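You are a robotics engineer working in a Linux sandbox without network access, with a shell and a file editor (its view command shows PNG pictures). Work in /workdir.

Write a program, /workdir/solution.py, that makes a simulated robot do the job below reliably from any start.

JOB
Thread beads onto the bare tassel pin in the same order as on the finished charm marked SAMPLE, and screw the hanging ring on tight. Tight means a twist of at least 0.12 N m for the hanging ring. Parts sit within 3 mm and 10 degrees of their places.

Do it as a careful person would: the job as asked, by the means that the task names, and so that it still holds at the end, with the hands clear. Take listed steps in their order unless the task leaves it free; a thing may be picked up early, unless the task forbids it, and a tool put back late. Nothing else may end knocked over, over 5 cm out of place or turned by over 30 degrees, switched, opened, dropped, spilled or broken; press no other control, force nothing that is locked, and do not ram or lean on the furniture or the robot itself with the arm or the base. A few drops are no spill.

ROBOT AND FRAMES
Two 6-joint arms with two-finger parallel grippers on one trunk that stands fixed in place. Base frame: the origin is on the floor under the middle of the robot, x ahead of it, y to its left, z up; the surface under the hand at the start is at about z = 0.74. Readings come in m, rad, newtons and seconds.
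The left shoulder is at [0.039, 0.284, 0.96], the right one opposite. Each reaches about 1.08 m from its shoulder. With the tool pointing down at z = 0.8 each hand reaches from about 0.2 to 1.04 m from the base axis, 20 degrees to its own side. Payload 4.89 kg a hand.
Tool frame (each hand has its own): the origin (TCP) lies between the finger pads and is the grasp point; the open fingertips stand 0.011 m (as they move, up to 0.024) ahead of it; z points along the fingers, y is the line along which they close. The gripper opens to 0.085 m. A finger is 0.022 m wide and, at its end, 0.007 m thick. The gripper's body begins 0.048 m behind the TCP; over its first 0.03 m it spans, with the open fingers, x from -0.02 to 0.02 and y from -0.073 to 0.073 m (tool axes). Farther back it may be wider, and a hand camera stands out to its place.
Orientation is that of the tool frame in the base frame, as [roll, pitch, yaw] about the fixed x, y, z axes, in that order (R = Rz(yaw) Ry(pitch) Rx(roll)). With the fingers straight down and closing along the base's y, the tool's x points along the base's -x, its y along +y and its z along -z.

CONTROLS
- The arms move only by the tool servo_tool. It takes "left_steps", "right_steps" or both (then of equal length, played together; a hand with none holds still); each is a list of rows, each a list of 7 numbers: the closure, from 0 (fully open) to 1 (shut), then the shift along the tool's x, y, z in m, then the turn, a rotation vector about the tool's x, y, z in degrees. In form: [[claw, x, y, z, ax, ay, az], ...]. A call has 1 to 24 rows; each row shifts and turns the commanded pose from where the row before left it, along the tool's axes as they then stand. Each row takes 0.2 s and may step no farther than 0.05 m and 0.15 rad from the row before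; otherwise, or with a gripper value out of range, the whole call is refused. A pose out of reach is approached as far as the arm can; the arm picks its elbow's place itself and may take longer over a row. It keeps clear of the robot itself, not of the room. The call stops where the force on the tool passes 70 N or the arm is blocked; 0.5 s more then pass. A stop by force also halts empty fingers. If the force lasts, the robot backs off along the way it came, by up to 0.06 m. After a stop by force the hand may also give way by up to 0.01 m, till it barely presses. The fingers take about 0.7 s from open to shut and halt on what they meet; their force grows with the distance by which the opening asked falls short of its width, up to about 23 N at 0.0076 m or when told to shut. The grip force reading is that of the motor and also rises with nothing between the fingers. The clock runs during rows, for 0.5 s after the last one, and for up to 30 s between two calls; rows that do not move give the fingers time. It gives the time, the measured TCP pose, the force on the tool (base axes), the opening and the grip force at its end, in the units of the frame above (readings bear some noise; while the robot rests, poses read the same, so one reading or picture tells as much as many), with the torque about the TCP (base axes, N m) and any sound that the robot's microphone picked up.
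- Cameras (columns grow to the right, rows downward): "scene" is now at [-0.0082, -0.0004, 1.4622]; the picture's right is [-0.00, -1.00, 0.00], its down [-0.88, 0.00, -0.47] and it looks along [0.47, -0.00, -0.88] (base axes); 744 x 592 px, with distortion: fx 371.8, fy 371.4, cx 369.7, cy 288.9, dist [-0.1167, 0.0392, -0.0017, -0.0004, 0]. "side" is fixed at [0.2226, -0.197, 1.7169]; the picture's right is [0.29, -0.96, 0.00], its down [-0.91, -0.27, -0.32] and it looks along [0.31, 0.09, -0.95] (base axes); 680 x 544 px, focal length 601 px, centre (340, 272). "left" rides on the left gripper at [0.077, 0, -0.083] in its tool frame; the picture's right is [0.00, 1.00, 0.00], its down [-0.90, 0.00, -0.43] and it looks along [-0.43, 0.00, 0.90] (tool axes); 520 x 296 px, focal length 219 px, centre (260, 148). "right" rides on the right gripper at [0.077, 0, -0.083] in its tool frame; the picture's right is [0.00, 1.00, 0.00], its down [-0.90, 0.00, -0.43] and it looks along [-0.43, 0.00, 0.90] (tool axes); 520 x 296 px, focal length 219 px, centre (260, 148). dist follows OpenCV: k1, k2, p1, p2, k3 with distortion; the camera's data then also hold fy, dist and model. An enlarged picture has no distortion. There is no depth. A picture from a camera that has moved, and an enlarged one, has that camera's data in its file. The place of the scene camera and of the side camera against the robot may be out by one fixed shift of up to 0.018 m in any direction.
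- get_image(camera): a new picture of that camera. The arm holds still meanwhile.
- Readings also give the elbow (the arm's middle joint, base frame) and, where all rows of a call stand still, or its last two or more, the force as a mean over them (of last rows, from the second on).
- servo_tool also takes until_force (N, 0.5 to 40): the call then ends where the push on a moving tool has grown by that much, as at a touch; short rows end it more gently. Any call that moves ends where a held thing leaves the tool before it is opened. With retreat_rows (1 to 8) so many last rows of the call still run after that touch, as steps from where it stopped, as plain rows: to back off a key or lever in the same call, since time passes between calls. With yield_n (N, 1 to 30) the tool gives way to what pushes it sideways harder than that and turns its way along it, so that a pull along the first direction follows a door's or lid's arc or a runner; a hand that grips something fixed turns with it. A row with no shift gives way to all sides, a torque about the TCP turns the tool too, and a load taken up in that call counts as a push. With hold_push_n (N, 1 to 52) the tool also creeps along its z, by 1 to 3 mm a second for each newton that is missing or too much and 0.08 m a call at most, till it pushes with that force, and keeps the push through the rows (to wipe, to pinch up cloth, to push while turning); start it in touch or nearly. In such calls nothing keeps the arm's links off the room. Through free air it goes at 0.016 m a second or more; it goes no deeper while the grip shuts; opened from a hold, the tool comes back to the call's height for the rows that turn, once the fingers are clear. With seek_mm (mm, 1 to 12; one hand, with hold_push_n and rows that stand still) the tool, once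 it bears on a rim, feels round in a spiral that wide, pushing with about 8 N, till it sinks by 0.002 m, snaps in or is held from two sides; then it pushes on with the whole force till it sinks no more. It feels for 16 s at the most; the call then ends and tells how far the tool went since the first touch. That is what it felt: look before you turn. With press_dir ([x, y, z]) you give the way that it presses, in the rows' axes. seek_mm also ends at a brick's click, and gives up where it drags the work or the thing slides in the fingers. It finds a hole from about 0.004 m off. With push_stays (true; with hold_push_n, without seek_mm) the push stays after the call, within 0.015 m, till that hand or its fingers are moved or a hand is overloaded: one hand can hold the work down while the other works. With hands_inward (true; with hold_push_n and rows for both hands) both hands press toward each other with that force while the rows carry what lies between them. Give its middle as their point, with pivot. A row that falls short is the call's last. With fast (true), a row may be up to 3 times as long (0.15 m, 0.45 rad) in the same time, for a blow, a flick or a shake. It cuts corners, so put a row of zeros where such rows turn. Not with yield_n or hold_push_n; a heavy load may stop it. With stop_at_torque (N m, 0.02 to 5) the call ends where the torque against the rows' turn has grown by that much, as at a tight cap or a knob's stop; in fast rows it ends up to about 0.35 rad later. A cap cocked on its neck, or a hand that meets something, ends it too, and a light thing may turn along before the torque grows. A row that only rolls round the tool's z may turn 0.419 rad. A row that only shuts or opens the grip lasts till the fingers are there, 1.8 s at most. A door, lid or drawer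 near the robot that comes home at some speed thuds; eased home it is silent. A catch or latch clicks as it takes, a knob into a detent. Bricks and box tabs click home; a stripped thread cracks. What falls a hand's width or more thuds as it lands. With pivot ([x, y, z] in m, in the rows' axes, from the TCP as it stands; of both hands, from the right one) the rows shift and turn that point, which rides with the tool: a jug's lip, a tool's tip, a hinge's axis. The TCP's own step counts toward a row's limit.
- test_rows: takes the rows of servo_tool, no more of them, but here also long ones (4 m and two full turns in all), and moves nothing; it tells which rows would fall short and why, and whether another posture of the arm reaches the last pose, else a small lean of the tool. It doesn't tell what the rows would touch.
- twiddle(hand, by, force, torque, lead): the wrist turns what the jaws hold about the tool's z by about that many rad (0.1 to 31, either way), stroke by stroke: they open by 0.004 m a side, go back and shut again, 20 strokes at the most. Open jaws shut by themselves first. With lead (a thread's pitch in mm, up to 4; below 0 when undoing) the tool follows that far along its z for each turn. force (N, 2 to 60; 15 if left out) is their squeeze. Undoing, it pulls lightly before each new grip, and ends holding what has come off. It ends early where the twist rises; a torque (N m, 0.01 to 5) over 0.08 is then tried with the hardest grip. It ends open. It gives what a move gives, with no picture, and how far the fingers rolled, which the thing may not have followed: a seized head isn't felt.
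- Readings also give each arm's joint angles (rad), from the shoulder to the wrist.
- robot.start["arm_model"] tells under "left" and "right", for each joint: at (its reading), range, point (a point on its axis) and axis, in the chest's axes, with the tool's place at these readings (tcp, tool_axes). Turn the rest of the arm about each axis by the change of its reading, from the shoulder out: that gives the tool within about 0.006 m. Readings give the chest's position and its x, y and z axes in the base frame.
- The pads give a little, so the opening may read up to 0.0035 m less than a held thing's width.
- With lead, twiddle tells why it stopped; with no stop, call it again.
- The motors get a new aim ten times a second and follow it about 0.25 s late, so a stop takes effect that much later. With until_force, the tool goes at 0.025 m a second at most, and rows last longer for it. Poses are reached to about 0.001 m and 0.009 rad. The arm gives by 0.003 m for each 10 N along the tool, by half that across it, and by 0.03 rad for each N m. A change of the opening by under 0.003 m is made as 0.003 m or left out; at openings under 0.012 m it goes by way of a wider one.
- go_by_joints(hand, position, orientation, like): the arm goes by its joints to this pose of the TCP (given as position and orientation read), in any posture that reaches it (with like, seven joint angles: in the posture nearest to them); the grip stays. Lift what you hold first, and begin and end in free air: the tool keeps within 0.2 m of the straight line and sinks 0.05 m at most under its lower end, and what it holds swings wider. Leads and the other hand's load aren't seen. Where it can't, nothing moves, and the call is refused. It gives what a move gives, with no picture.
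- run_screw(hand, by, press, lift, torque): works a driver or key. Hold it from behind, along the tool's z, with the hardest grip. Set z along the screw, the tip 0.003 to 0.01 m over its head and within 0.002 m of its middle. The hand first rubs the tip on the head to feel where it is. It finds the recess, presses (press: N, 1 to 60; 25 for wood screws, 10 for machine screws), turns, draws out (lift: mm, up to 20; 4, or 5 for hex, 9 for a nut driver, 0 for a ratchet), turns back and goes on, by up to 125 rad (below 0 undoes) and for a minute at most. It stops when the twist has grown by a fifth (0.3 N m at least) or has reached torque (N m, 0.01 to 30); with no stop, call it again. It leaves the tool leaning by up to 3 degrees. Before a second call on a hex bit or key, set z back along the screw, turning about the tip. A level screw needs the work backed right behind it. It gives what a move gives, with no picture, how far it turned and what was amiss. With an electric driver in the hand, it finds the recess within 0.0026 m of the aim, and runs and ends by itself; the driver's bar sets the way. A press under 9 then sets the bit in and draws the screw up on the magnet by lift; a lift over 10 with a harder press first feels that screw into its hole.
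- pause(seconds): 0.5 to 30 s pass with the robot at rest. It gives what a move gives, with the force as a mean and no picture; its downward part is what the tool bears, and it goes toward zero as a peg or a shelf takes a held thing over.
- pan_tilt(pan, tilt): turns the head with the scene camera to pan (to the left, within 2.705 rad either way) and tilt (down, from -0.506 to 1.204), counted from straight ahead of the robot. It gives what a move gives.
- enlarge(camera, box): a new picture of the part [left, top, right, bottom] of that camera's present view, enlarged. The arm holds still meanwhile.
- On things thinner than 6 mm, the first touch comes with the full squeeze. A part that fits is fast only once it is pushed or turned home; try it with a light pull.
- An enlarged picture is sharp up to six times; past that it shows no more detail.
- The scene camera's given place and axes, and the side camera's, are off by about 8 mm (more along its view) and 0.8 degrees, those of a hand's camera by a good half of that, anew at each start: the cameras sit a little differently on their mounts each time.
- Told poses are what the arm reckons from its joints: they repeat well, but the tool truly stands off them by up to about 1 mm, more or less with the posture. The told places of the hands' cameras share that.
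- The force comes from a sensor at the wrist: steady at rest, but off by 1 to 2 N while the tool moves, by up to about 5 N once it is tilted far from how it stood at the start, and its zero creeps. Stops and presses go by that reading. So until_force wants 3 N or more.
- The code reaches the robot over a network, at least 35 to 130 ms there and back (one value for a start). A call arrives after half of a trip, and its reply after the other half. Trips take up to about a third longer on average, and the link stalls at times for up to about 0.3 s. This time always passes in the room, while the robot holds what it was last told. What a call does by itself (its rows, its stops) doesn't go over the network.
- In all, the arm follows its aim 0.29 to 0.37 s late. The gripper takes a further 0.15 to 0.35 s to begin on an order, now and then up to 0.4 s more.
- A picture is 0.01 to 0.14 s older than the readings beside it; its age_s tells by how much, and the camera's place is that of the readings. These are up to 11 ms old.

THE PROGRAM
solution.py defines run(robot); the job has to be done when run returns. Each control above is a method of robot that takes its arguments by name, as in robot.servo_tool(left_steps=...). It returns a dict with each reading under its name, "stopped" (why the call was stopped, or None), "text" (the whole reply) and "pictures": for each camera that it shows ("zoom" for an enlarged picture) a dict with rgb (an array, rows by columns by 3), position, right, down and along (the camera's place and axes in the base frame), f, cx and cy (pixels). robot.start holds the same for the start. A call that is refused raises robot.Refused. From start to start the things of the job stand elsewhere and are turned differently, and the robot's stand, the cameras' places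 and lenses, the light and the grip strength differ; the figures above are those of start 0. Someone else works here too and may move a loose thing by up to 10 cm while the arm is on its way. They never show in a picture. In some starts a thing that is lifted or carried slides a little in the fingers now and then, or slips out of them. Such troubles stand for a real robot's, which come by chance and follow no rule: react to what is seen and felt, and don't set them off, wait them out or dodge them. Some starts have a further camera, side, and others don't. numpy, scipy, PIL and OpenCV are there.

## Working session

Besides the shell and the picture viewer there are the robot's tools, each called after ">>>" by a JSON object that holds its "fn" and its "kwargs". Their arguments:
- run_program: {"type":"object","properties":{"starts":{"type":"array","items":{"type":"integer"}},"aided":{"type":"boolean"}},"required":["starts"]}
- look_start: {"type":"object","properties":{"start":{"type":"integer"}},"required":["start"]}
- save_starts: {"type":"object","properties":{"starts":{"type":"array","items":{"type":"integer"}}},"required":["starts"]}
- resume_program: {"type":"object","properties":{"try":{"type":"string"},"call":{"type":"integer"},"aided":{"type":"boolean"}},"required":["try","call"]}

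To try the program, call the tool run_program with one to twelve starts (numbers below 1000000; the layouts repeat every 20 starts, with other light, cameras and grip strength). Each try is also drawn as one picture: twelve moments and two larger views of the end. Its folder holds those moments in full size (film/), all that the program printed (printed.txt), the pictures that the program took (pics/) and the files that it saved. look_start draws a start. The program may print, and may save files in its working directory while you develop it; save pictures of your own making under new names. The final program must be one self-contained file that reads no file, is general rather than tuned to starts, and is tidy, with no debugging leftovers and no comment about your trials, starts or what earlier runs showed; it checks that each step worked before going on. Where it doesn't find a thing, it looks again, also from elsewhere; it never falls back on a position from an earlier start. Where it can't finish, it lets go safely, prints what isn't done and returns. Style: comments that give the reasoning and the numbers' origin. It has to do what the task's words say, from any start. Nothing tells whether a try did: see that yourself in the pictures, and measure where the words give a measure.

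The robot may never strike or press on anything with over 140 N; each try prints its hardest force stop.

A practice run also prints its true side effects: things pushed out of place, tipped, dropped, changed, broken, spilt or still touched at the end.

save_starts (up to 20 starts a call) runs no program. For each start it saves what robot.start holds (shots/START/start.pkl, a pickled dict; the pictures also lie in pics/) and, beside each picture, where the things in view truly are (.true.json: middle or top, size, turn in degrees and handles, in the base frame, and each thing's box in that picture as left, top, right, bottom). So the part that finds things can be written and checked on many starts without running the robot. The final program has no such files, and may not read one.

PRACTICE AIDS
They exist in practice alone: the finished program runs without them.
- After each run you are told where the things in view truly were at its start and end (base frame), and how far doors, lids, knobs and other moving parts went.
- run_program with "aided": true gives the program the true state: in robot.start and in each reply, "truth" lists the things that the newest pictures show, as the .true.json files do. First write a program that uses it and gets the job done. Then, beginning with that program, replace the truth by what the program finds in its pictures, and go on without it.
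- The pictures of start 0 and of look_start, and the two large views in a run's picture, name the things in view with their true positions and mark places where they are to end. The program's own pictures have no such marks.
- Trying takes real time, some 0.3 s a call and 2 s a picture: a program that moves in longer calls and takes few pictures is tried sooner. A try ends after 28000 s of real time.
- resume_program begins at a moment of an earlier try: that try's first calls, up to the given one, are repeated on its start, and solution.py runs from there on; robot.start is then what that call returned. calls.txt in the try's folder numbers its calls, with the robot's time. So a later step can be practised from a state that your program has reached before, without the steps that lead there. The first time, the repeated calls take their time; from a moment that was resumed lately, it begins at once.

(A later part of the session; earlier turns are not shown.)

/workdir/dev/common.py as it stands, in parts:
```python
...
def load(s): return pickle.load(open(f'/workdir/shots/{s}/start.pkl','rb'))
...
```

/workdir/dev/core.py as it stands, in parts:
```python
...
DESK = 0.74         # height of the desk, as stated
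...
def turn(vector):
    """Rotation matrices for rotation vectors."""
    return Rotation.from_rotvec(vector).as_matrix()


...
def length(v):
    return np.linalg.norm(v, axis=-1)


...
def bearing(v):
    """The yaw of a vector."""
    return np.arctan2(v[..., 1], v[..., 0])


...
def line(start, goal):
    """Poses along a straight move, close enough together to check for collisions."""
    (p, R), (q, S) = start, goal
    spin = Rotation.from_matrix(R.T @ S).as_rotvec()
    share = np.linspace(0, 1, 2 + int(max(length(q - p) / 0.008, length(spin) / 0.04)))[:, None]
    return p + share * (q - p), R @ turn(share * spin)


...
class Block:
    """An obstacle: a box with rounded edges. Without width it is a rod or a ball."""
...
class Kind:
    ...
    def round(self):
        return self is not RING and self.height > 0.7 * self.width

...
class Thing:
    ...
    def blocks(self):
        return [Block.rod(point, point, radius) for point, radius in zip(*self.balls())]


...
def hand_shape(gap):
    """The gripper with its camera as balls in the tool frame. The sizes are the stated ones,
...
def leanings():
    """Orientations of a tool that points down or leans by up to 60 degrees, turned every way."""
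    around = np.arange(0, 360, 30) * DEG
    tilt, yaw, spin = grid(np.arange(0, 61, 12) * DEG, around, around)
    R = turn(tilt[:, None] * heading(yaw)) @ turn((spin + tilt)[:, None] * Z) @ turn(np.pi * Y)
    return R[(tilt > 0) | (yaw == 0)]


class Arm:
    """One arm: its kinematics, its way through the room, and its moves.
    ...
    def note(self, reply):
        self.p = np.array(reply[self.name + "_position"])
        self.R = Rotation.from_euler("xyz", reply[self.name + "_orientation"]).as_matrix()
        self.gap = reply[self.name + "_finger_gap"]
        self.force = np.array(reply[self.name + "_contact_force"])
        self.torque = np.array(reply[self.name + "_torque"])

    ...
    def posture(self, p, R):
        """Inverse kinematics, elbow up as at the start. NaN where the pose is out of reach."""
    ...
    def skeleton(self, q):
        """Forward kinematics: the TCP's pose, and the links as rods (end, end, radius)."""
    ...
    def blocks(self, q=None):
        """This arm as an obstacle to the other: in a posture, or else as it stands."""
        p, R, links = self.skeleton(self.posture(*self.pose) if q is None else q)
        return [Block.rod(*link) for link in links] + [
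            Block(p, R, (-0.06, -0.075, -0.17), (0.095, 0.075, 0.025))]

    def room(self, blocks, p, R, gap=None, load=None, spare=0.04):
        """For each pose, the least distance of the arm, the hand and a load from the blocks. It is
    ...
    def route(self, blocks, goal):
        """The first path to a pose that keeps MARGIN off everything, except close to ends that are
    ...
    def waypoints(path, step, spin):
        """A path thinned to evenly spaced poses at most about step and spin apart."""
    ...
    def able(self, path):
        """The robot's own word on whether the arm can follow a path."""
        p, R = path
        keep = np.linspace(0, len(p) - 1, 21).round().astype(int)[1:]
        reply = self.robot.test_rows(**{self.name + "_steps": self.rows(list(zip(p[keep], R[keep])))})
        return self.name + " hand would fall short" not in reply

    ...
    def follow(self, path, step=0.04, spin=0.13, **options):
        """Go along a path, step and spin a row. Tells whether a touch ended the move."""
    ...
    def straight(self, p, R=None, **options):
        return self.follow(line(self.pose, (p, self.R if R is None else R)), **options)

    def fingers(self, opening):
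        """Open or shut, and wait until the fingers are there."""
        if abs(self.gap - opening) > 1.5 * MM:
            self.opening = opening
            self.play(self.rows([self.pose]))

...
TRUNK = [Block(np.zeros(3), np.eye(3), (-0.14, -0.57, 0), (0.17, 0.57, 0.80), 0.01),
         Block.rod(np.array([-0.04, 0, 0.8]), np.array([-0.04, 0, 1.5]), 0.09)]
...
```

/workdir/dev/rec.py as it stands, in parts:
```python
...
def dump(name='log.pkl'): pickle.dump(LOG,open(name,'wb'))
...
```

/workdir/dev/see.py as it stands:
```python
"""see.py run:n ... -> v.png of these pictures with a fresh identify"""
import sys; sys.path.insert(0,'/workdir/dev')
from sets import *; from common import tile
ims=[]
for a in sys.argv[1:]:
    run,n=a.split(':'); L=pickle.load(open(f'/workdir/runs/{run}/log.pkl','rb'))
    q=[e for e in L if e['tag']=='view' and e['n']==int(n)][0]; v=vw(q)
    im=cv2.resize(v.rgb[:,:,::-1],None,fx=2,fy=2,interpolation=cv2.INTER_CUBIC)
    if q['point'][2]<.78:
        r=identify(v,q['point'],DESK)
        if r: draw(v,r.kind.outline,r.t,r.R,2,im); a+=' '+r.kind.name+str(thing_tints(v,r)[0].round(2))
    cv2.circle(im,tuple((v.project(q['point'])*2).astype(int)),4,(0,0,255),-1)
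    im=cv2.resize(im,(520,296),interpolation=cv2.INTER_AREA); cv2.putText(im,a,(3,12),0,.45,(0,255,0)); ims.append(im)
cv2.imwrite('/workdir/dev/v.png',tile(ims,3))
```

```bash
cd /workdir; for s in 170 172 173 176 179; do echo "--- $s"; grep -B9 -A3 "TROUBLE" runs/034_start$s/trace.txt | cut -c1-170; done | head -150
```

```text
--- 170
[120 t=155] identify black disc [448.0, 66.0, 750.0] tilt 0/0 err [-0.8, 1.0, 0.4]
[121 t=158] fingers 35.0 35.0 z 1075.0 F [-1.   0.1 -0.4] Tz -0.01
[125 t=161] identify black disc [446.2, 65.0, 744.4] tilt 0/0 err [-0.5, 0.6, 0.4]
[125 t=161] == grip black disc right lean 0 way 1.0 open 12.0 [0.0, 0.0, 20.8] [0.7, 0.6, 1.8, 0.0, 0.0, 1.8]
[125 t=161] fingers 35.0 35.0 z 810.2 F [ 0.2  0.2 -0.4] Tz 0.02
[130 t=170] fingers 0 22.0 z 763.7 F [-1.6 -0.3  2.9] Tz 0.03
[131 t=170] held black disc [-0.2, -0.0, 19.3] moved [0.4, -0.5, -0.0] turned [-0.1  2.   0.1] 0.78
[131 t=170]    inspect True tilt 2/0 err [-1.1, 0.8, 0.4]
[132 t=172] STOP stopped in row 6 (right hand): the held thing left the tool; the commanded pose is now the measured one
[132 t=172] TROUBLE in follow Trouble('the right arm was stopped: stopped in row 6 (right hand): the held thing left the tool; the commanded pose is now the measured one'
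[132 t=172] fingers 0 0.0 z 804.6 F [ 0.   0.  -0.7] Tz 0.0
[133 t=174] fingers 35.0 35.0 z 804.8 F [-0.2  0.  -0.5] Tz 0.0
[137 t=176] identify black disc [448.0, 64.0, 750.0] tilt 0/0 err [-0.7, 0.9, 0.4]
--
[217 t=282] entered 7.6 F [0.1 0.  0. ]
[218 t=284] entered 36.5 F [-0.4  0.1  0.4]
[219 t=285] fingers 35.0 35.7 z 964.5 F [-0.2  0.1  0.1] Tz 0.03
[221 t=287] identify white disc [587.2, -59.6, 942.0] tilt 0/0 err [-0.9, -0.6, 0.1]
[222 t=290] fingers 31.0 31.5 z 1035.7 F [ 0.2  0.3 -0.4] Tz 0.01
[227 t=297] identify green jade [576.2, 89.7, 747.0] tilt 0/0 err [0.6, 0.4, 0.0]
[227 t=297] == grip green jade right lean 60 way 0.5 open 12.0 [-6.0, 0.0, 21.0] [0.8, 1.0, 1.7, 0.9, -0.7, -2.7]
[227 t=297] fingers 31.0 31.5 z 785.1 F [ 1.1  1.2 -0.5] Tz -0.22
[230 t=304] fingers 31.0 31.5 z 766.0 F [ 0.7  1.2 -0.8] Tz -0.21
[231 t=306] TROUBLE in pick_up Trouble('the fingers touched something before the green jade')
[231 t=306] fingers 31.0 31.5 z 782.1 F [ 1.2  1.  -1.1] Tz -0.19
[235 t=308] identify green jade [577.6, 89.4, 747.0] tilt 0/0 err [0.3, 0.4, -0.0]
[235 t=308] == grip green jade right lean 60 way 0.5 open 7.0 [-6.0, 0.0, 21.0] [0.8, 1.0, 1.7, 0.9, -0.6, -2.7]
[236 t=317] fingers 26.0 25.5 z 785.0 F [ 1.   1.1 -0.7] Tz -0.21
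[239 t=322] fingers 26.0 25.5 z 766.3 F [ 0.4  1.4 -0.9] Tz -0.25
[240 t=323] TROUBLE in pick_up Trouble('the fingers touched something before the green jade')
[241 t=356] fingers 0 0.0 z 1369.2 F [-0.8  0.8  0.1] Tz -0.01
[255 t=385] identify None [577.3, 89.4, 747.0] None
[256 t=385] identify green jade [576.0, 44.0, 750.0] tilt 1/0 err [0.2, -0.6, 0.0]
--- 172
[215 t=281] held green jade [0.2, 0.0, 17.6] moved [-0.0, -0.0, -0.1] turned [ 0.2 -0.8  0.1] 0.82
[215 t=281]    inspect True tilt 1/1 err [-1.1, 0.2, 0.9]
[216 t=285] entered 7.9 F [ 0.3 -0.6  0.9]
[216 t=285] entered 7.9 F [ 0.3 -0.6  0.9]
[217 t=286] entered 28.7 F [-0.7 -0.1  0.9]
[218 t=288] fingers 31.0 30.8 z 972.8 F [-0.5  0.1  1.1] Tz 0.0
[220 t=290] identify green jade [811.6, 302.9, 953.5] tilt 0/0 err [0.0, -0.5, -0.5]
[220 t=290] fingers 31.0 30.8 z 1036.3 F [-0.6 -0.6 -0.3] Tz 0.01
[224 t=294] identify None [588.1, 262.4, 744.5] None
[224 t=294] TROUBLE in reach_for Trouble('the gold spacer was not seen where it had been')
[228 t=298] identify gold spacer [648.0, 220.0, 750.0] tilt 0/0 err [-0.7, 0.8, 0.5]
[228 t=298] fingers 31.0 30.8 z 1074.2 F [-0.5 -0.7 -0.1] Tz -0.01
[232 t=304] identify gold spacer [648.3, 219.8, 744.5] tilt 0/0 err [-0.3, 0.6, 0.3]
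--- 173
[107 t=117] identify None [538.0, -574.0, 750.0] None
[108 t=117] identify None [740.0, -470.0, 750.0] None
[109 t=128] fingers 39.0 39.2 z 1063.6 F [ 1.   0.9 -0.3] Tz 0.01
[113 t=130] identify None [505.8, -409.1, 755.2] None
[114 t=130] identify None [552.0, -438.0, 750.0] None
[115 t=130] identify None [412.0, -356.0, 750.0] None
[116 t=130] identify None [370.0, -358.0, 750.0] None
[117 t=130] identify None [350.0, -360.0, 750.0] None
[118 t=130] identify None [505.8, -409.1, 755.2] None
[118 t=130] TROUBLE in reach_for Trouble('the long amber was not seen where it had been')
[122 t=137] identify long amber [570.0, -448.0, 750.0] tilt 0/0 err [-0.4, -1.7, 0.1]
[122 t=137] fingers 39.0 39.2 z 1062.9 F [ 0.3  0.3 -1. ] Tz 0.0
[126 t=142] identify None [666.0, -568.0, 750.0] None
--- 176
[63 t=64] entered 8.7 F [ 0.  -0.2  0.3]
[63 t=64] entered 8.7 F [ 0.  -0.2  0.3]
[64 t=67] entered 66.1 F [-0.3  0.   0.1]
[65 t=68] fingers 31.0 31.6 z 935.1 F [0.1 0.4 0.2] Tz 0.0
[67 t=70] identify gold spacer [537.5, -60.0, 856.0] tilt 0/0 err [0.3, -0.2, -0.0]
[67 t=70] fingers 33.0 31.6 z 1035.8 F [-0.7 -0.3 -0.6] Tz 0.0
[71 t=74] identify None [625.3, -135.7, 749.0] None
[72 t=74] identify red barrel [656.0, -188.0, 750.0] tilt 0/0 err [-0.3, -0.5, 0.0]
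[73 t=74] identify None [625.3, -135.7, 749.0] None
[73 t=74] TROUBLE in reach_for Trouble('the red barrel was not seen where it had been')
[73 t=74] fingers 33.0 31.6 z 810.6 F [ 0.1 -0.1  0.5] Tz 0.0
[77 t=78] identify None [784.0, -210.0, 750.0] None
[78 t=78] identify None [790.0, -244.0, 750.0] None
--- 179
[74 t=73] identify None [742.0, -218.0, 750.0] None
[75 t=73] identify None [742.0, -202.0, 750.0] None
[76 t=73] identify None [740.0, -276.0, 750.0] None
[77 t=73] identify None [740.0, -306.0, 750.0] None
[78 t=73] identify red barrel [836.7, -196.3, 749.0] tilt 0/0 err [0.3, 0.5, -0.0]
[78 t=73] == grip red barrel right lean 0 way 1.0 open 12.0 [0.0, 0.0, 16.3] [0.1, 1.0, 1.1, 0.0, 0.0, -1.6]
[78 t=73] fingers 33.0 33.5 z 810.7 F [-0.7 -0.6 -0.1] Tz 0.02
[82 t=86] fingers 0 0.0 z 765.9 F [-0.4 -0.3 -0.1] Tz 0.03
[83 t=87] fingers 33.0 32.8 z 765.9 F [-0.4 -0.4 -0.2] Tz 0.03
[84 t=89] TROUBLE in pick_up Trouble('the fingers got no proper hold of the red barrel')
[84 t=89] fingers 33.0 32.8 z 809.8 F [-0.3  0.3 -1.2] Tz 0.01
[88 t=92] identify None [836.3, -196.5, 749.0] None
[89 t=92] identify red barrel [776.0, -266.0, 750.0] tilt 0/0 err [0.0, 0.4, 0.0]
[90 t=92] identify None [940.0, -242.0, 750.0] None
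[91 t=92] identify None [836.3, -196.5, 749.0] None
[91 t=92] TROUBLE in reach_for Trouble('the red barrel was not seen where it had been')
[91 t=92] fingers 33.0 32.8 z 810.5 F [ 0.1 -0.5  0. ] Tz 0.0
[95 t=103] identify red barrel [776.0, -266.6, 749.0] tilt 0/0 err [0.3, 0.7, -0.0]
[95 t=103] == grip red barrel right lean 0 way 1.0 open 12.0 [0.0, 0.0, 16.3] [0.0, 0.8, 1.4, 0.0, 0.0, -1.2]
```

```bash
cd /workdir; sed -n 226,242p runs/034_start170/calls.txt | cut -c1-420; grep -A12 "identify green jade \[576.0, 44" runs/034_start170/trace.txt | cut -c1-170; for r in 020_start110 019_start110 029_start130 ; do grep "== grip green" runs/$r/trace.txt 2>/dev/null| cut -c1-170; done; python dev/see.py 034_start170:227 034_start170:235
```

```text
226 297.4 s enlarge
227 297.8 s enlarge
228 299.9 s servo_tool
229 302.3 s servo_tool
230 304.1 s servo_tool
231 305.8 s servo_tool
232 307.2 s test_rows
233 308.2 s servo_tool
234 308.3 s enlarge
235 308.6 s enlarge
236 316.7 s servo_tool
237 317.7 s servo_tool
238 320.1 s servo_tool
239 321.6 s servo_tool
240 323.4 s servo_tool
241 355.5 s servo_tool
242 355.8 s test_rows
[256 t=385] identify green jade [576.0, 44.0, 750.0] tilt 1/0 err [0.2, -0.6, 0.0]
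[257 t=385] identify None [577.3, 89.4, 747.0] None
[258 t=389] fingers 31.0 30.8 z 956.3 F [ 0.1  1.9 -0.3] Tz -0.05
[262 t=394] identify green jade [577.2, 43.4, 747.0] tilt 0/0 err [-1.0, -0.6, 0.0]
[262 t=394] == grip green jade left lean 10 way 1.0 open 12.0 [6.0, 0.0, 19.5] [-0.5, 0.7, 1.7, 0.0, 0.2, -1.4]
[262 t=394] fingers 31.0 30.8 z 812.4 F [-0.7  0.   0.8] Tz 0.0
[266 t=402] fingers 0 18.2 z 767.1 F [-0.7  0.   0.8] Tz 0.01
[267 t=402] held green jade [6.1, 0.0, 19.3] moved [0.2, -0.2, -0.0] turned [ 0.2  0.7 -0. ] 0.87
[267 t=402]    inspect True tilt 1/0 err [-1.0, -0.8, 0.0]
[271 t=407] tip [587.2, -59.9, 977.0] moved [-0.1, -0.3] 0.79 0
[274 t=408] held green jade [6.1, 0.0, 19.4] moved [0.0, -0.0, 0.0] turned [-0.   1.5  0. ] 0.82
[274 t=408]    inspect True tilt 1/1 err [-1.3, -0.3, -0.2]
[275 t=412] entered 8.4 F [-0.8  0.6  0.3]
[200 t=245] == grip green jade right lean 60 way 0.5 open 12.0 [-6.0, -0.0, 21.0] [0.8, 1.0, 1.7, 0.9, -0.7, -2.7]
[208 t=255] == grip green jade right lean 60 way 0.5 open 12.0 [-6.0, -0.0, 21.0] [0.8, 1.0, 1.7, 0.9, -0.7, -2.7]
[223 t=273] == grip green jade right lean 0 way 1.0 open 12.0 [0.0, 0.0, 18.4] [0.7, 0.9, 1.2, 0.0, 0.0, -2.4]
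```

View /workdir/dev/v.png

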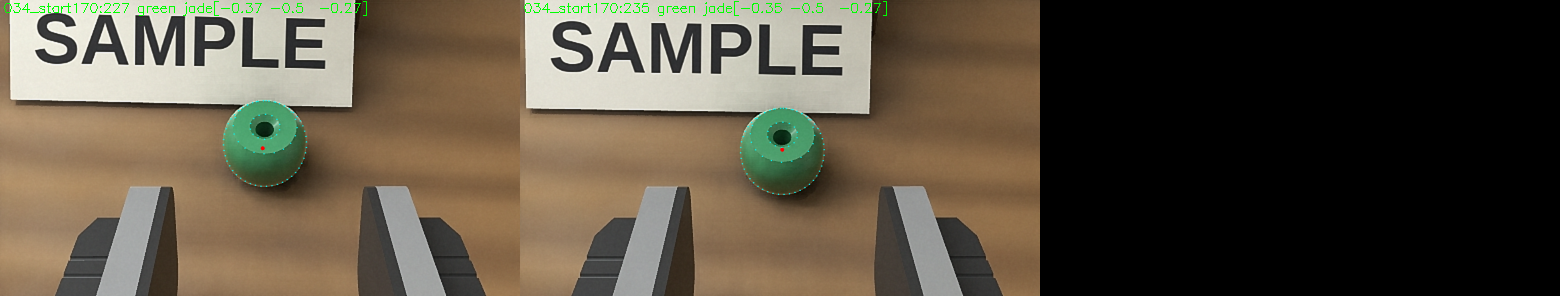

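```bash
cd /workdir; cat dev/core.py > solution.py; cat >> solution.py <<'E'

def run(robot):
    arm = Arm(robot, "right"); arm.opening = arm.gap
    print(robot.start["text"])
    goal = arm.p + 0.008 * arm.R[:, 2]
    print(arm.p, goal, arm.posture(goal, arm.R))
    rows = arm.rows(arm.waypoints(line(arm.pose, (goal, arm.R)), .002, .13))
    print(robot.test_rows(right_steps=rows))
    r = robot.servo_tool(right_steps=rows, until_force=4); print(r["text"])
E

```

```text
(no output)
```

>>> {"fn": "resume_program", "kwargs": {"try": "034_start170", "call": 229, "aided": true}}

```text
start 170: the program ran to its end; ended at 304 s after 2 calls; force stops 0; side effects: none; picture: runs/035_start170/film.png
truly, at the start (base frame, m): gold spacer bead middle [0.509, -0.424, 0.744], turned -58.0 degrees; red barrel bead middle [0.674, -0.252, 0.75], turned 70.0 degrees; long amber bead middle [0.45, -0.108, 0.755], turned 112.0 degrees; black disc bead middle [0.447, 0.064, 0.744], turned 61.0 degrees; rose quartz bead middle [0.74, -0.332, 0.75], turned 27.0 degrees; white disc bead middle [0.399, -0.208, 0.744], turned -38.0 degrees; green jade bead middle [0.577, 0.089, 0.747], turned -42.0 degrees; gold spacer bead middle [0.696, -0.099, 0.744], turned -164.0 degrees; hanging ring middle [0.666, -0.008, 0.757], turned 79.0 degrees; finished charm middle [0.648, 0.11, 0.885], turned -90.0 degrees; tassel pin middle [0.588, -0.06, 0.871], turned -90.0 degrees; purple amethyst bead middle [0.557, -0.323, 0.756], turned 90.0 degrees; blue barrel bead middle [0.495, -0.26, 0.755], turned 90.0 degrees; bead board middle [0.559, -0.263, 0.743], turned -90.0 degrees; paper clip box middle [0.528, 0.34, 0.76], turned -86.0 degrees; rubber band tin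 middle [0.623, 0.34, 0.761], turned -93.0 degrees
truly, at the end (base frame, m): gold spacer bead middle [0.509, -0.424, 0.744], turned -58.0 degrees; red barrel bead middle [0.588, -0.059, 0.87], turned -52.0 degrees; long amber bead middle [0.588, -0.059, 0.894], turned 105.0 degrees; black disc bead middle [0.588, -0.06, 0.913], turned 25.0 degrees; rose quartz bead middle [0.588, -0.059, 0.928], turned 44.0 degrees; white disc bead middle [0.588, -0.059, 0.942], turned -24.0 degrees; green jade bead middle [0.577, 0.089, 0.747], turned -42.0 degrees; gold spacer bead middle [0.587, -0.06, 0.856], turned -167.0 degrees; hanging ring middle [0.666, -0.008, 0.757], turned 79.0 degrees; finished charm middle [0.648, 0.11, 0.885], turned -90.0 degrees; tassel pin middle [0.588, -0.059, 0.871], turned -90.0 degrees; paper clip box middle [0.528, 0.34, 0.76], turned -86.0 degrees; rubber band tin middle [0.623, 0.34, 0.761], turned -93.0 degrees; staple box middle [0.433, 0.34, 0.759], turned -95.0 degrees; bead board middle [0.559, -0.263, 0.743], turned -90.0 degrees; blue barrel bead middle [0.495, -0.26, 0.755], turned 90.0 degrees
-0.059, 0.942], 'size': [0.023, 0.023, 0.009], 'yaw': -24.0, 'tilt': 0, 'foot_top_z': [0.938, 0.947]}, {'name': 'green jade bead', 'centre': [0.577, 0.089, 0.747], 'size': [0.019, 0.019, 0.014], 'yaw': -42.0, 'tilt': 0, 'foot_top_z': [0.74, 0.754]}, {'name': 'gold spacer bead', 'centre': [0.587, -0.06, 0.856], 'size': [0.019, 0.019, 0.009], 'yaw': -167.0, 'tilt': 0, 'foot_top_z': [0.852, 0.861]}, {'name': 'hanging ring', 'centre': [0.666, -0.008, 0.757], 'size': [0.02, 0.015, 0.035], 'yaw': 79.0, 'tilt': 0, 'foot_top_z': [0.74, 0.775]}, {'name': 'finished charm', 'centre': [0.648, 0.11, 0.885], 'size': [0.027, 0.027, 0.242], 'yaw': -90.0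, 'tilt': 0, 'foot_top_z': [0.764, 1.006]}, {'name': 'tassel pin', 'centre': [0.588, -0.059, 0.871], 'size': [0.022, 0.022, 0.213], 'yaw': -90.0, 'tilt': 0, 'foot_top_z': [0.764, 0.977]}, {'name': 'paper clip box', 'centre': [0.528, 0.34, 0.76], 'size': [0.08, 0.05, 0.04], 'yaw': -86.0, 'tilt': 0, 'foot_top_z': [0.74, 0.78]}, {'name': 'rubber band tin', 'centre': [0.623, 0.34, 0.761], 'size': [0.092, 0.052, 0.042], 'yaw': -93.0, 'tilt': 0, 'foot_top_z': [0.74, 0.782]}, {'name': 'staple box', 'centre': [0.433, 0.34, 0.759], 'size': [0.078, 0.034, 0.038], 'yaw': -95.0, 'tilt': 0, 'foot_top_z': [0.74, 0.778]}, {'name': 'bead board', 'centre': [0.559, -0.263, 0.743], 'size': [0.19, 0.19, 0.006], 'yaw': -90.0, 'tilt': 0, 'foot_top_z': [0.74, 0.746]}, {'name': 'blue barrel bead', 'centre': [0.495, -0.26, 0.755], 'size': [0.021, 0.021, 0.018], 'yaw': 90.0, 'tilt': 0, 'foot_top_z': [0.746, 0.764]}], 'pictures': {}}
time_s: 304.1
left_position: [0.3279, 0.2858, 1.3694]
left_orientation: [3.138, 0.201, 3.14]
left_contact_force: [-1.3, 0.8, 0.6]
left_torque: [-0.08, -0.16, -0.01]
left_finger_gap: 0.0851
left_finger_force: 0.0
left_joint angles: [0.005, -0.449, 0.0, 1.347, 1.1, 1.576, 0.005]
left_elbow: [-0.124, 0.4141, 1.343]
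right_position: [0.5614, 0.0903, 0.7649]
right_orientation: [-3.138, -1.049, 0.017]
right_contact_force: [0.7, 1.4, -0.7]
right_torque: [-0.13, -0.09, -0.24]
right_finger_gap: 0.0315
right_finger_force: 0.1
right_joint angles: [0.815, 1.04, 0.0, 1.742, 3.665, 2.236, -2.67]
right_elbow: [0.306, -0.148, 1.175]
right joints allow a turn about the tool's z of: [5.585, -0.349]
the right forearm leant on something, up to 39 N
chest position: [-0.0002, 0.0, 0.96]
chest axes: [[1.0, 0.0, 0.0003], [0.0, 1.0, -0.0001], [-0.0003, 0.0001, 1.0]]
head pan, tilt: [-0.349, 0.935]
hardest press of base, trunk or arm so far: 39 N
```

```bash
cd /workdir; head -c 1800 runs/035_start170/printed.txt; echo; grep -n "fall short\|^\[0\.\|test_rows\|would" runs/035_start170/printed.txt | cut -c1-300; python - <<'E'
import sys; sys.path.insert(0,'/workdir/dev')
from rec import *
import types
start=pickle.load(open('/workdir/shots/0/start.pkl','rb'))
arm=Arm(types.SimpleNamespace(start=start),'right')
p=np.array([0.5614,0.0903,0.7649]);R=Rotation.from_euler('xyz',[-3.138,-1.049,0.017]).as_matrix()
q=arm.posture(p,R);print(q)
for a,b,r in arm.skeleton(q)[2]: print(a,b,r)
print(start['arm_model']['right'])
E
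```

```text
time_s: 302.3
left_position: [0.3283, 0.2856, 1.3693]
left_orientation: [3.138, 0.201, 3.14]
left_contact_force: [-1.5, 0.9, 0.0]
left_torque: [-0.09, -0.21, -0.02]
left_finger_gap: 0.0851
left_finger_force: 0.1
left_joint angles: [0.007, -0.449, 0.0, 1.347, 1.1, 1.576, 0.005]
left_elbow: [-0.124, 0.4141, 1.343]
right_position: [0.5551, 0.0887, 0.7671]
right_orientation: [3.134, -1.051, 0.026]
right_contact_force: [0.5, 0.9, -0.7]
right_torque: [-0.09, -0.1, -0.17]
right_finger_gap: 0.0315
right_finger_force: 0.0
right_joint angles: [0.824, 1.033, 0.0, 1.756, 3.669, 2.248, -2.669]
right_elbow: [0.303, -0.147, 1.1779]
right joints allow a turn about the tool's z of: [5.585, -0.349]
chest position: [0.0001, -0.0001, 0.96]
chest axes: [[1.0, 0.0, 0.0], [0.0, 1.0, 0.0], [0.0, 0.0, 1.0]]
head pan, tilt: [-0.349, 0.935]
[0.5551 0.0887 0.7671] [0.5620424  0.08881978 0.76312649] [ 0.81495938  1.04507841  1.73964076  0.8843016  -0.67030612 -2.67506068]
{'stopped': None, 'text': 'every row is in reach', 'every row is in reach': '', 'truth': [{'name': 'gold spacer bead', 'centre': [0.509, -0.424, 0.744], 'size': [0.019, 0.019, 0.009], 'yaw': -58.0, 'tilt': 0, 'foot_top_z': [0.74, 0.749]}, {'name': 'red barrel bead', 'centre': [0.588, -0.059, 0.87], 'size': [0.021, 0.021, 0.018], 'yaw': -52.0, 'tilt': 180, 'foot_top_z': [0.861, 0.879]}, {'name': 'long amber bead', 'centre': [0.588, -0.059, 0.894], 'size': [0.027, 0.027, 0.03], 'yaw': 105.0, 'tilt': 0, 'foot_top_z': [0.879, 0.909]}, {'name': 'black disc bead', 'centre': [0.588, -0.06, 0.913], 'size': [0.023, 0.023, 0.009], 'yaw': 25.0, 'tilt': 0, 'foot_top_z': [0.909, 0.918]}, {'name': 'rose quartz bead', 'centre': [0.588, -0.059, 0.928], 'size': [0.024, 0.024, 0.02], 'yaw': 44.0, 'tilt': 0, 'foot_top_z': [0.918, 0.938]},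 {'name': '
22:[0.5551 0.0887 0.7671] [0.5620424  0.08881978 0.76312649] [ 0.81495938  1.04507841  1.73964076  0.8843016  -0.67030612 -2.67506068]
[ 0.8163  1.0403  1.7408  0.8833 -0.6674 -2.6693]
[-0.0376 -0.3282  0.96  ] [ 0.2135 -0.0611  1.175 ] 0.065
[ 0.2135 -0.0611  1.175 ] [ 0.3111 -0.1529  1.175 ] 0.065
[ 0.3111 -0.1529  1.175 ] [ 0.4058 -0.0522  0.8082] 0.043
[ 0.4205 -0.0659  0.8082] [0.3082 0.0396 0.8082] 0.043
[0.3082 0.0396 0.8082] [0.3517 0.0859 0.8855] 0.043
[0.3343 0.0855 0.8955] [0.4123 0.0871 0.8506] 0.045
{'at': [-0.08186, -0.00646, 0.0, 1.71548, 1.70885, 1.57149, -0.08238], 'range': [[-2.96706, 2.96706], [-1.65806, 1.95477], [0.0, 0.0], [0.03491, 2.86234], [-1.15192, 4.76475], [-2.96706, 2.96706], [-3.05433, 3.05433]], 'point': [[0.06, -0.42, 0.0], [0.0713, -0.2825, 0.0], [0.0713, -0.2825, 0.0], [0.0578, -0.4128, 0.425], [0.4448, -0.4445, 0.3709], [0.4552, -0.318, 0.3709], [0.5548, -0.3262, 0.2709]], 'axis': [[0.0, 0.0, 1.0], [0.0818, 0.9967, 0.0], [0.0, 0.0, 0.0], [0.0818, 0.9967, 0.0], [-0.0818, -0.9967, 0.0], [-0.9967, 0.0818, 0.0003], [-0.0004, -0.0006, -1.0]], 'slides': [False, False, False, False, False, False, False], 'tcp': [0.5548, -0.3263, 0.1289], 'tool_axes': [[-1.0, -0.0006, 0.0004], [-0.0006, 1.0, -0.0006], [-0.0004, -0.0006, -1.0]]}
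```

View /workdir/runs/035_start170/film.png

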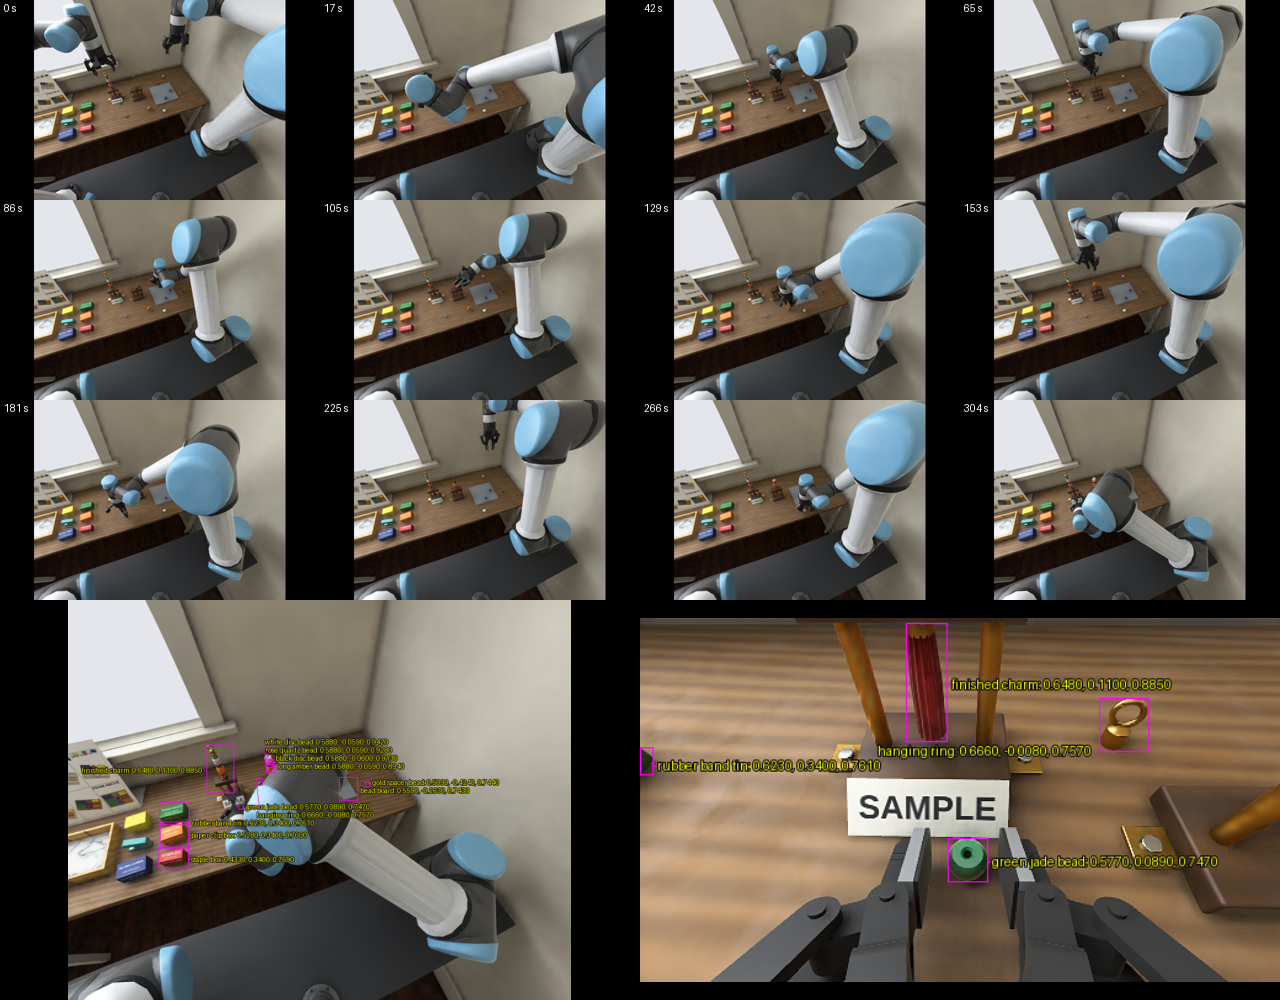

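```bash
cd /workdir; cat dev/core.py > solution.py; cat >> solution.py <<'E'

def run(robot):
    arm = Arm(robot, "left"); arm.fingers(0.01)
    def post(x, y, h, pitch, bend):
        d = np.array([x, y, DESK + h]) - arm.shoulder; far = length(d[:2])
        e = np.arccos((far**2 + d[2]**2 - arm.UPPER**2 - arm.FORE**2) / (2 * arm.UPPER * arm.FORE))
        l = np.arctan2(far, d[2]) - np.arctan2(arm.FORE * np.sin(e), arm.UPPER + arm.FORE * np.cos(e))
        q = np.array([bearing(d), l, e, pitch, bend, 0.])
        rolls = np.arange(-2.8, 2.9, .2)
        q[5] = max(rolls, key=lambda r: arm.skeleton(np.r_[q[:5], r])[1][2, 0])
        return q
    def to(q):
        a = arm.posture(*arm.pose); s = np.linspace(0, 1, 80)[:, None]
        arm.follow(arm.skeleton(a + s * (q - a))[:2])
    for x, y, pitch, bend in ((.55, .2, 1.55, -1.), (.55, .2, 1.2, -1.), (.55, .2, .9, -1.1), (.55, .2, .65, -1.3), (.62, .22, .65, -1.3), (.62, .22, 1.55, -1.2)):
        to(post(x, y, .3, pitch, bend)); to(post(x, y, .095, pitch, bend))
        for k in range(45):
            r = robot.servo_tool(left_steps=arm.rows([(arm.p - .0015 * Z, arm.R)])); arm.note(r)
            l = [t for t in r["text"].splitlines() if "leant" in t]
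            if l or r["stopped"] or length(arm.force) > 12: break
        q = arm.posture(*arm.pose); L = arm.skeleton(q)[2]
        print("q", q.round(2), "fore slope", round(q[1] + q[2], 2), "wrist", (L[2][1] - DESK * Z).round(4), "tcp", arm.p.round(3), l, r["stopped"], arm.force)
        arm.straight(arm.p + .05 * Z); to(post(x, y, .3, pitch, bend))
E

```

```text
(no output)
```

>>> {"fn": "run_program", "kwargs": {"starts": [1], "aided": true}}

```text
start 1: the program ran to its end; ended at 151 s after 140 calls; force stops 0; side effects: none; picture: runs/036_start1/film.png
truly, at the start (base frame, m): gold spacer bead middle [0.488, -0.288, 0.744], turned -83.0 degrees; red barrel bead middle [0.503, -0.236, 0.749], turned 68.0 degrees; long amber bead middle [0.592, -0.397, 0.755], turned 22.0 degrees; black disc bead middle [0.601, -0.098, 0.744], turned -92.0 degrees; rose quartz bead middle [0.748, 0.002, 0.75], turned 92.0 degrees; white disc bead middle [0.759, -0.061, 0.744], turned -18.0 degrees; green jade bead middle [0.648, 0.049, 0.747], turned -152.0 degrees; gold spacer bead middle [0.56, -0.084, 0.744], turned 160.0 degrees; hanging ring middle [0.688, -0.396, 0.757], turned -29.0 degrees; blue barrel bead middle [0.584, -0.252, 0.755], turned 90.0 degrees; purple amethyst bead middle [0.646, -0.315, 0.756], turned 90.0 degrees; bead board middle [0.648, -0.255, 0.743], turned -90.0 degrees; finished charm middle [0.748, 0.11, 0.885], turned -90.0 degrees; tassel pin middle [0.688, -0.06, 0.871], turned -90.0 degrees
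truly, at the end (base frame, m): gold spacer bead middle [0.488, -0.288, 0.744], turned -83.0 degrees; red barrel bead middle [0.503, -0.236, 0.749], turned 68.0 degrees; long amber bead middle [0.592, -0.397, 0.755], turned 22.0 degrees; black disc bead middle [0.601, -0.098, 0.744], turned -92.0 degrees; rose quartz bead middle [0.748, 0.002, 0.75], turned 92.0 degrees; white disc bead middle [0.759, -0.061, 0.744], turned -18.0 degrees; green jade bead middle [0.648, 0.049, 0.747], turned -152.0 degrees; gold spacer bead middle [0.56, -0.084, 0.744], turned 160.0 degrees; hanging ring middle [0.688, -0.396, 0.757], turned -29.0 degrees; blue barrel bead middle [0.584, -0.252, 0.755], turned 90.0 degrees; tassel pin middle [0.688, -0.06, 0.871], turned -90.0 degrees; purple amethyst bead middle [0.646, -0.315, 0.756], turned 90.0 degrees; bead board middle [0.648, -0.255, 0.743], turned -90.0 degrees; finished charm middle [0.748, 0.11, 0.885], turned -90.0 degrees
q [-0.42  1.07  1.64  1.55 -1.   -2.79] fore slope 2.71 wrist [0.5504 0.1992 0.0683] tcp [ 0.533 -0.163  0.906] ['the left forearm leant on something, up to 17 N'] None [-4.3 -0.8 -2.1]
q [-0.42  1.07  1.64  1.21 -1.   -2.8 ] fore slope 2.71 wrist [0.551  0.2005 0.0681] tcp [ 0.556 -0.172  0.855] ['the left forearm leant on something, up to 24 N'] None [-2.9  0.4 -1.3]
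q [-0.42  1.07  1.64  0.89 -1.09 -2.59] fore slope 2.71 wrist [0.5487 0.2009 0.0681] tcp [ 0.542 -0.179  0.815] ['the left forearm leant on something, up to 9 N'] None [-2.4  0.2 -1.5]
q [-0.42  1.07  1.65  0.64 -1.3  -2.18] fore slope 2.71 wrist [0.5485 0.2014 0.0683] tcp [ 0.508 -0.182  0.815] ['the left forearm leant on something, up to 13 N'] None [-2.9 -0.4 -0.8]
q [-0.34  1.14  1.45  0.67 -1.3  -2.22] fore slope 2.58 wrist [0.619  0.2201 0.0671] tcp [ 0.608 -0.166  0.818] ['the left forearm leant on something, up to 14 N'] None [-2.9 -0.2 -1.2]
q [-0.34  1.14  1.44  1.56 -1.2  -2.81] fore slope 2.58 wrist [0.6206 0.2195 0.0678] tcp [ 0.583 -0.149  0.907] ['the left forearm leant on something, up to 15 N'] None [-3.3 -0.9 -2.6]
```

```bash
cd /workdir; cat dev/core.py > solution.py; cat >> solution.py <<'E'

def run(robot):
    import pickle
    arm = Arm(robot, "right"); arm.fingers(0.03); WALL = 0.438 + 0.26; out = []
    walls = [Block(np.zeros(3), np.eye(3), (WALL, -3, 0), (2, 3, 3)), Block(np.zeros(3), np.eye(3), (-2, -2, 0), (2, -0.63, 3)),
             Block(np.zeros(3), np.eye(3), (0.2, -3, 0), (2, 3, 1.02))] + TRUNK + Arm(robot, "left").blocks()
    def parts(p, R):
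        L = arm.skeleton(arm.posture(p, R))[2]; pts, rad = hand_shape(arm.gap); h = (p + pts @ R.T)[:, 0] + rad
        return np.array([max(a[0], b[0]) + r for a, b, r in L] + [h.max()]), pts[h.argmax()]
    rng = np.random.default_rng(0); Rs = list(leanings()[rng.permutation(len(leanings()))]); want = Counter()
    Rs = [turn(np.pi / 2 * Y) @ turn(np.pi * Z)] + Rs
    for R in Rs:
        p = np.array([.5, rng.uniform(-.42, -.15), 1.1])
        if np.isnan(arm.posture(p, R)).any(): continue
        for _ in range(4): p[0] += WALL - .03 - parts(p, R)[0].max()
        if not arm.room(walls, p[None], R[None])[0] > .025 or not arm.room(walls[1:], (p + .05 * X)[None], R[None])[0] > .025: continue
        P, w = parts(p, R); key = P.argmax() if P.argmax() < 6 else ('hand', int(np.sign(w[0].round(2))), w[2] > -.07)
        if want[key] >= (9 if P.argmax() < 6 else 2): continue
        path = arm.route(walls, (p, R))
        if path is None or not arm.able(path): continue
        want[key] += 1; arm.follow(path); F0 = arm.force
        for k in range(30):
            r = robot.servo_tool(right_steps=arm.rows([(arm.p + .002 * X, arm.R)])); arm.note(r)
            l = [t for t in r["text"].splitlines() if "leant" in t]
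            if l or r["stopped"] or length(arm.force - F0) > 5: break
        P, w = parts(*arm.pose); out.append((arm.pose, l, arm.force - F0))
        print("z", arm.R[:, 2].round(1), "past wall", ((P[2:] - WALL) * 1000).round().astype(int), (w * 1000).round().astype(int), [t[10:] for t in l], (arm.force - F0).round()[0])
        arm.straight(p)
    pickle.dump(out, open("out.pkl", "wb"))
E

```

```text
(no output)
```

>>> {"fn": "run_program", "kwargs": {"starts": [0], "aided": true}}

```text
start 0: the program ran to its end; ended at 455 s after 445 calls; force stops 0; side effects: none; picture: runs/037_start0/film.png
truly, at the start (base frame, m): gold spacer bead middle [0.332, 0.024, 0.744], turned 106.0 degrees; red barrel bead middle [0.232, -0.222, 0.749], turned 159.0 degrees; long amber bead middle [0.344, -0.104, 0.755], turned -123.0 degrees; black disc bead middle [0.294, -0.096, 0.744], turned 155.0 degrees; rose quartz bead middle [0.243, -0.102, 0.75], turned -45.0 degrees; white disc bead middle [0.557, -0.137, 0.744], turned -44.0 degrees; green jade bead middle [0.432, 0.132, 0.747], turned -100.0 degrees; gold spacer bead middle [0.49, -0.181, 0.744], turned -105.0 degrees; hanging ring middle [0.322, -0.162, 0.757], turned 96.0 degrees; finished charm middle [0.498, 0.06, 0.885], turned -90.0 degrees; tassel pin middle [0.438, -0.11, 0.871], turned -90.0 degrees; purple amethyst bead middle [0.396, -0.365, 0.756], turned 90.0 degrees; bead board middle [0.398, -0.305, 0.743], turned -90.0 degrees; rubber band tin middle [0.473, 0.29, 0.761], turned -93.0 degrees; blue barrel bead middle [0.334, -0.302, 0.755], turned 90.0 degrees; paper clip box middle [0.378, 0.29, 0.76], turned -86.0 degrees
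truly, at the end (base frame, m): gold spacer bead middle [0.332, 0.024, 0.744], turned 106.0 degrees; red barrel bead middle [0.232, -0.222, 0.749], turned 159.0 degrees; long amber bead middle [0.344, -0.104, 0.755], turned -123.0 degrees; black disc bead middle [0.294, -0.096, 0.744], turned 155.0 degrees; rose quartz bead middle [0.243, -0.102, 0.75], turned -45.0 degrees; white disc bead middle [0.557, -0.137, 0.744], turned -44.0 degrees; green jade bead middle [0.432, 0.132, 0.747], turned -100.0 degrees; gold spacer bead middle [0.49, -0.181, 0.744], turned -105.0 degrees; hanging ring middle [0.322, -0.162, 0.757], turned 96.0 degrees; finished charm middle [0.498, 0.06, 0.885], turned -90.0 degrees; tassel pin middle [0.438, -0.11, 0.871], turned -90.0 degrees; rubber band tin middle [0.473, 0.29, 0.761], turned -93.0 degrees; bead board middle [0.398, -0.305, 0.743], turned -90.0 degrees; blue barrel bead middle [0.334, -0.302, 0.755], turned 90.0 degrees; purple amethyst bead middle [0.396, -0.365, 0.756], turned 90.0 degrees; paper clip box middle [0.378, 0.29, 0.76], turned -86.0 degrees
z [ 0.  0. -1.] past wall [-101  -98  -18  -16    2] [  0 -58 -68] [] -5.0
z [ 0.4  0.7 -0.5] past wall [-201 -177  -93  -60    5] [  0 -36 -22] [] -5.0
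z [-0.4  0.  -0.9] past wall [-111  -97   -6    4  -37] [   0    0 -160] ['wrist leant on something, up to 13 N'] -0.0
z [-0.4 -0.2 -0.9] past wall [-108  -98   -5    5  -31] [   0    0 -160] ['wrist leant on something, up to 32 N'] -0.0
z [-0.2  0.1 -1. ] past wall [-102  -97    1    7   -4] [  0  58 -68] ['wrist leant on something, up to 19 N'] -0.0
z [ 0.8  0.4 -0.5] past wall [-234 -225 -168 -113    4] [-11 -22  24] [] -8.0
z [ 0.2 -0.1 -1. ] past wall [-119 -114  -53  -37   11] [  82    0 -100] [] -5.0
z [ 0.4  0.6 -0.7] past wall [-204 -166  -73  -45    3] [-11  22  24] [] -6.0
z [ 0.6 -0.4 -0.7] past wall [-210 -208 -137  -89    2] [11 22 24] [] -5.0
z [ 0.   0.4 -0.9] past wall [-159 -150  -50  -47   10] [  82    0 -100] [] -10.0
z [ 0.   0.2 -1. ] past wall [-115 -108   -9   -6   14] [ -43    0 -102] [] -6.0
z [ 0.3  0.5 -0.8] past wall [-154 -151  -56  -34    5] [ -43    0 -102] [] -5.0
z [ 0.7  0.  -0.7] past wall [-200 -195 -165 -111    5] [ 11 -22  24] [] -7.0
z [-0.2  0.1 -1. ] past wall [-122  -94    2    8    7] [ -43    0 -102] ['wrist leant on something, up to 17 N'] -0.0
z [-0.5 -0.3 -0.8] past wall [-90 -89  -9   4 -48] [   0    0 -160] ['wrist leant on something, up to 26 N'] -1.0
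z [-0.7  0.4 -0.5] past wall [-85 -67 -15   2 -73] [   0    0 -160] ['wrist leant on something, up to 22 N'] -0.0
z [-0.6  0.4 -0.7] past wall [-93 -83 -13   2 -63] [   0    0 -160] ['wrist leant on something, up to 16 N'] 0.0
z [-0.2 -0.1 -1. ] past wall [-115  -96    2    8   -3] [  0 -58 -68] ['wrist leant on something, up to 18 N'] -1.0
z [-0.2 -0.  -1. ] past wall [-99 -97   1   7 -11] [  0  58 -68] ['wrist leant on something, up to 16 N'] -1.0
z [-0.4 -0.8 -0.5] past wall [-20 -11 -26 -16 -33] [  82    0 -100] ['forearm leant on something, up to 40 N'] -1.0
z [-0.4 -0.7 -0.5] past wall [-19 -10 -31 -21 -38] [  82    0 -100] ['forearm leant on something, up to 20 N'] -0.0
```

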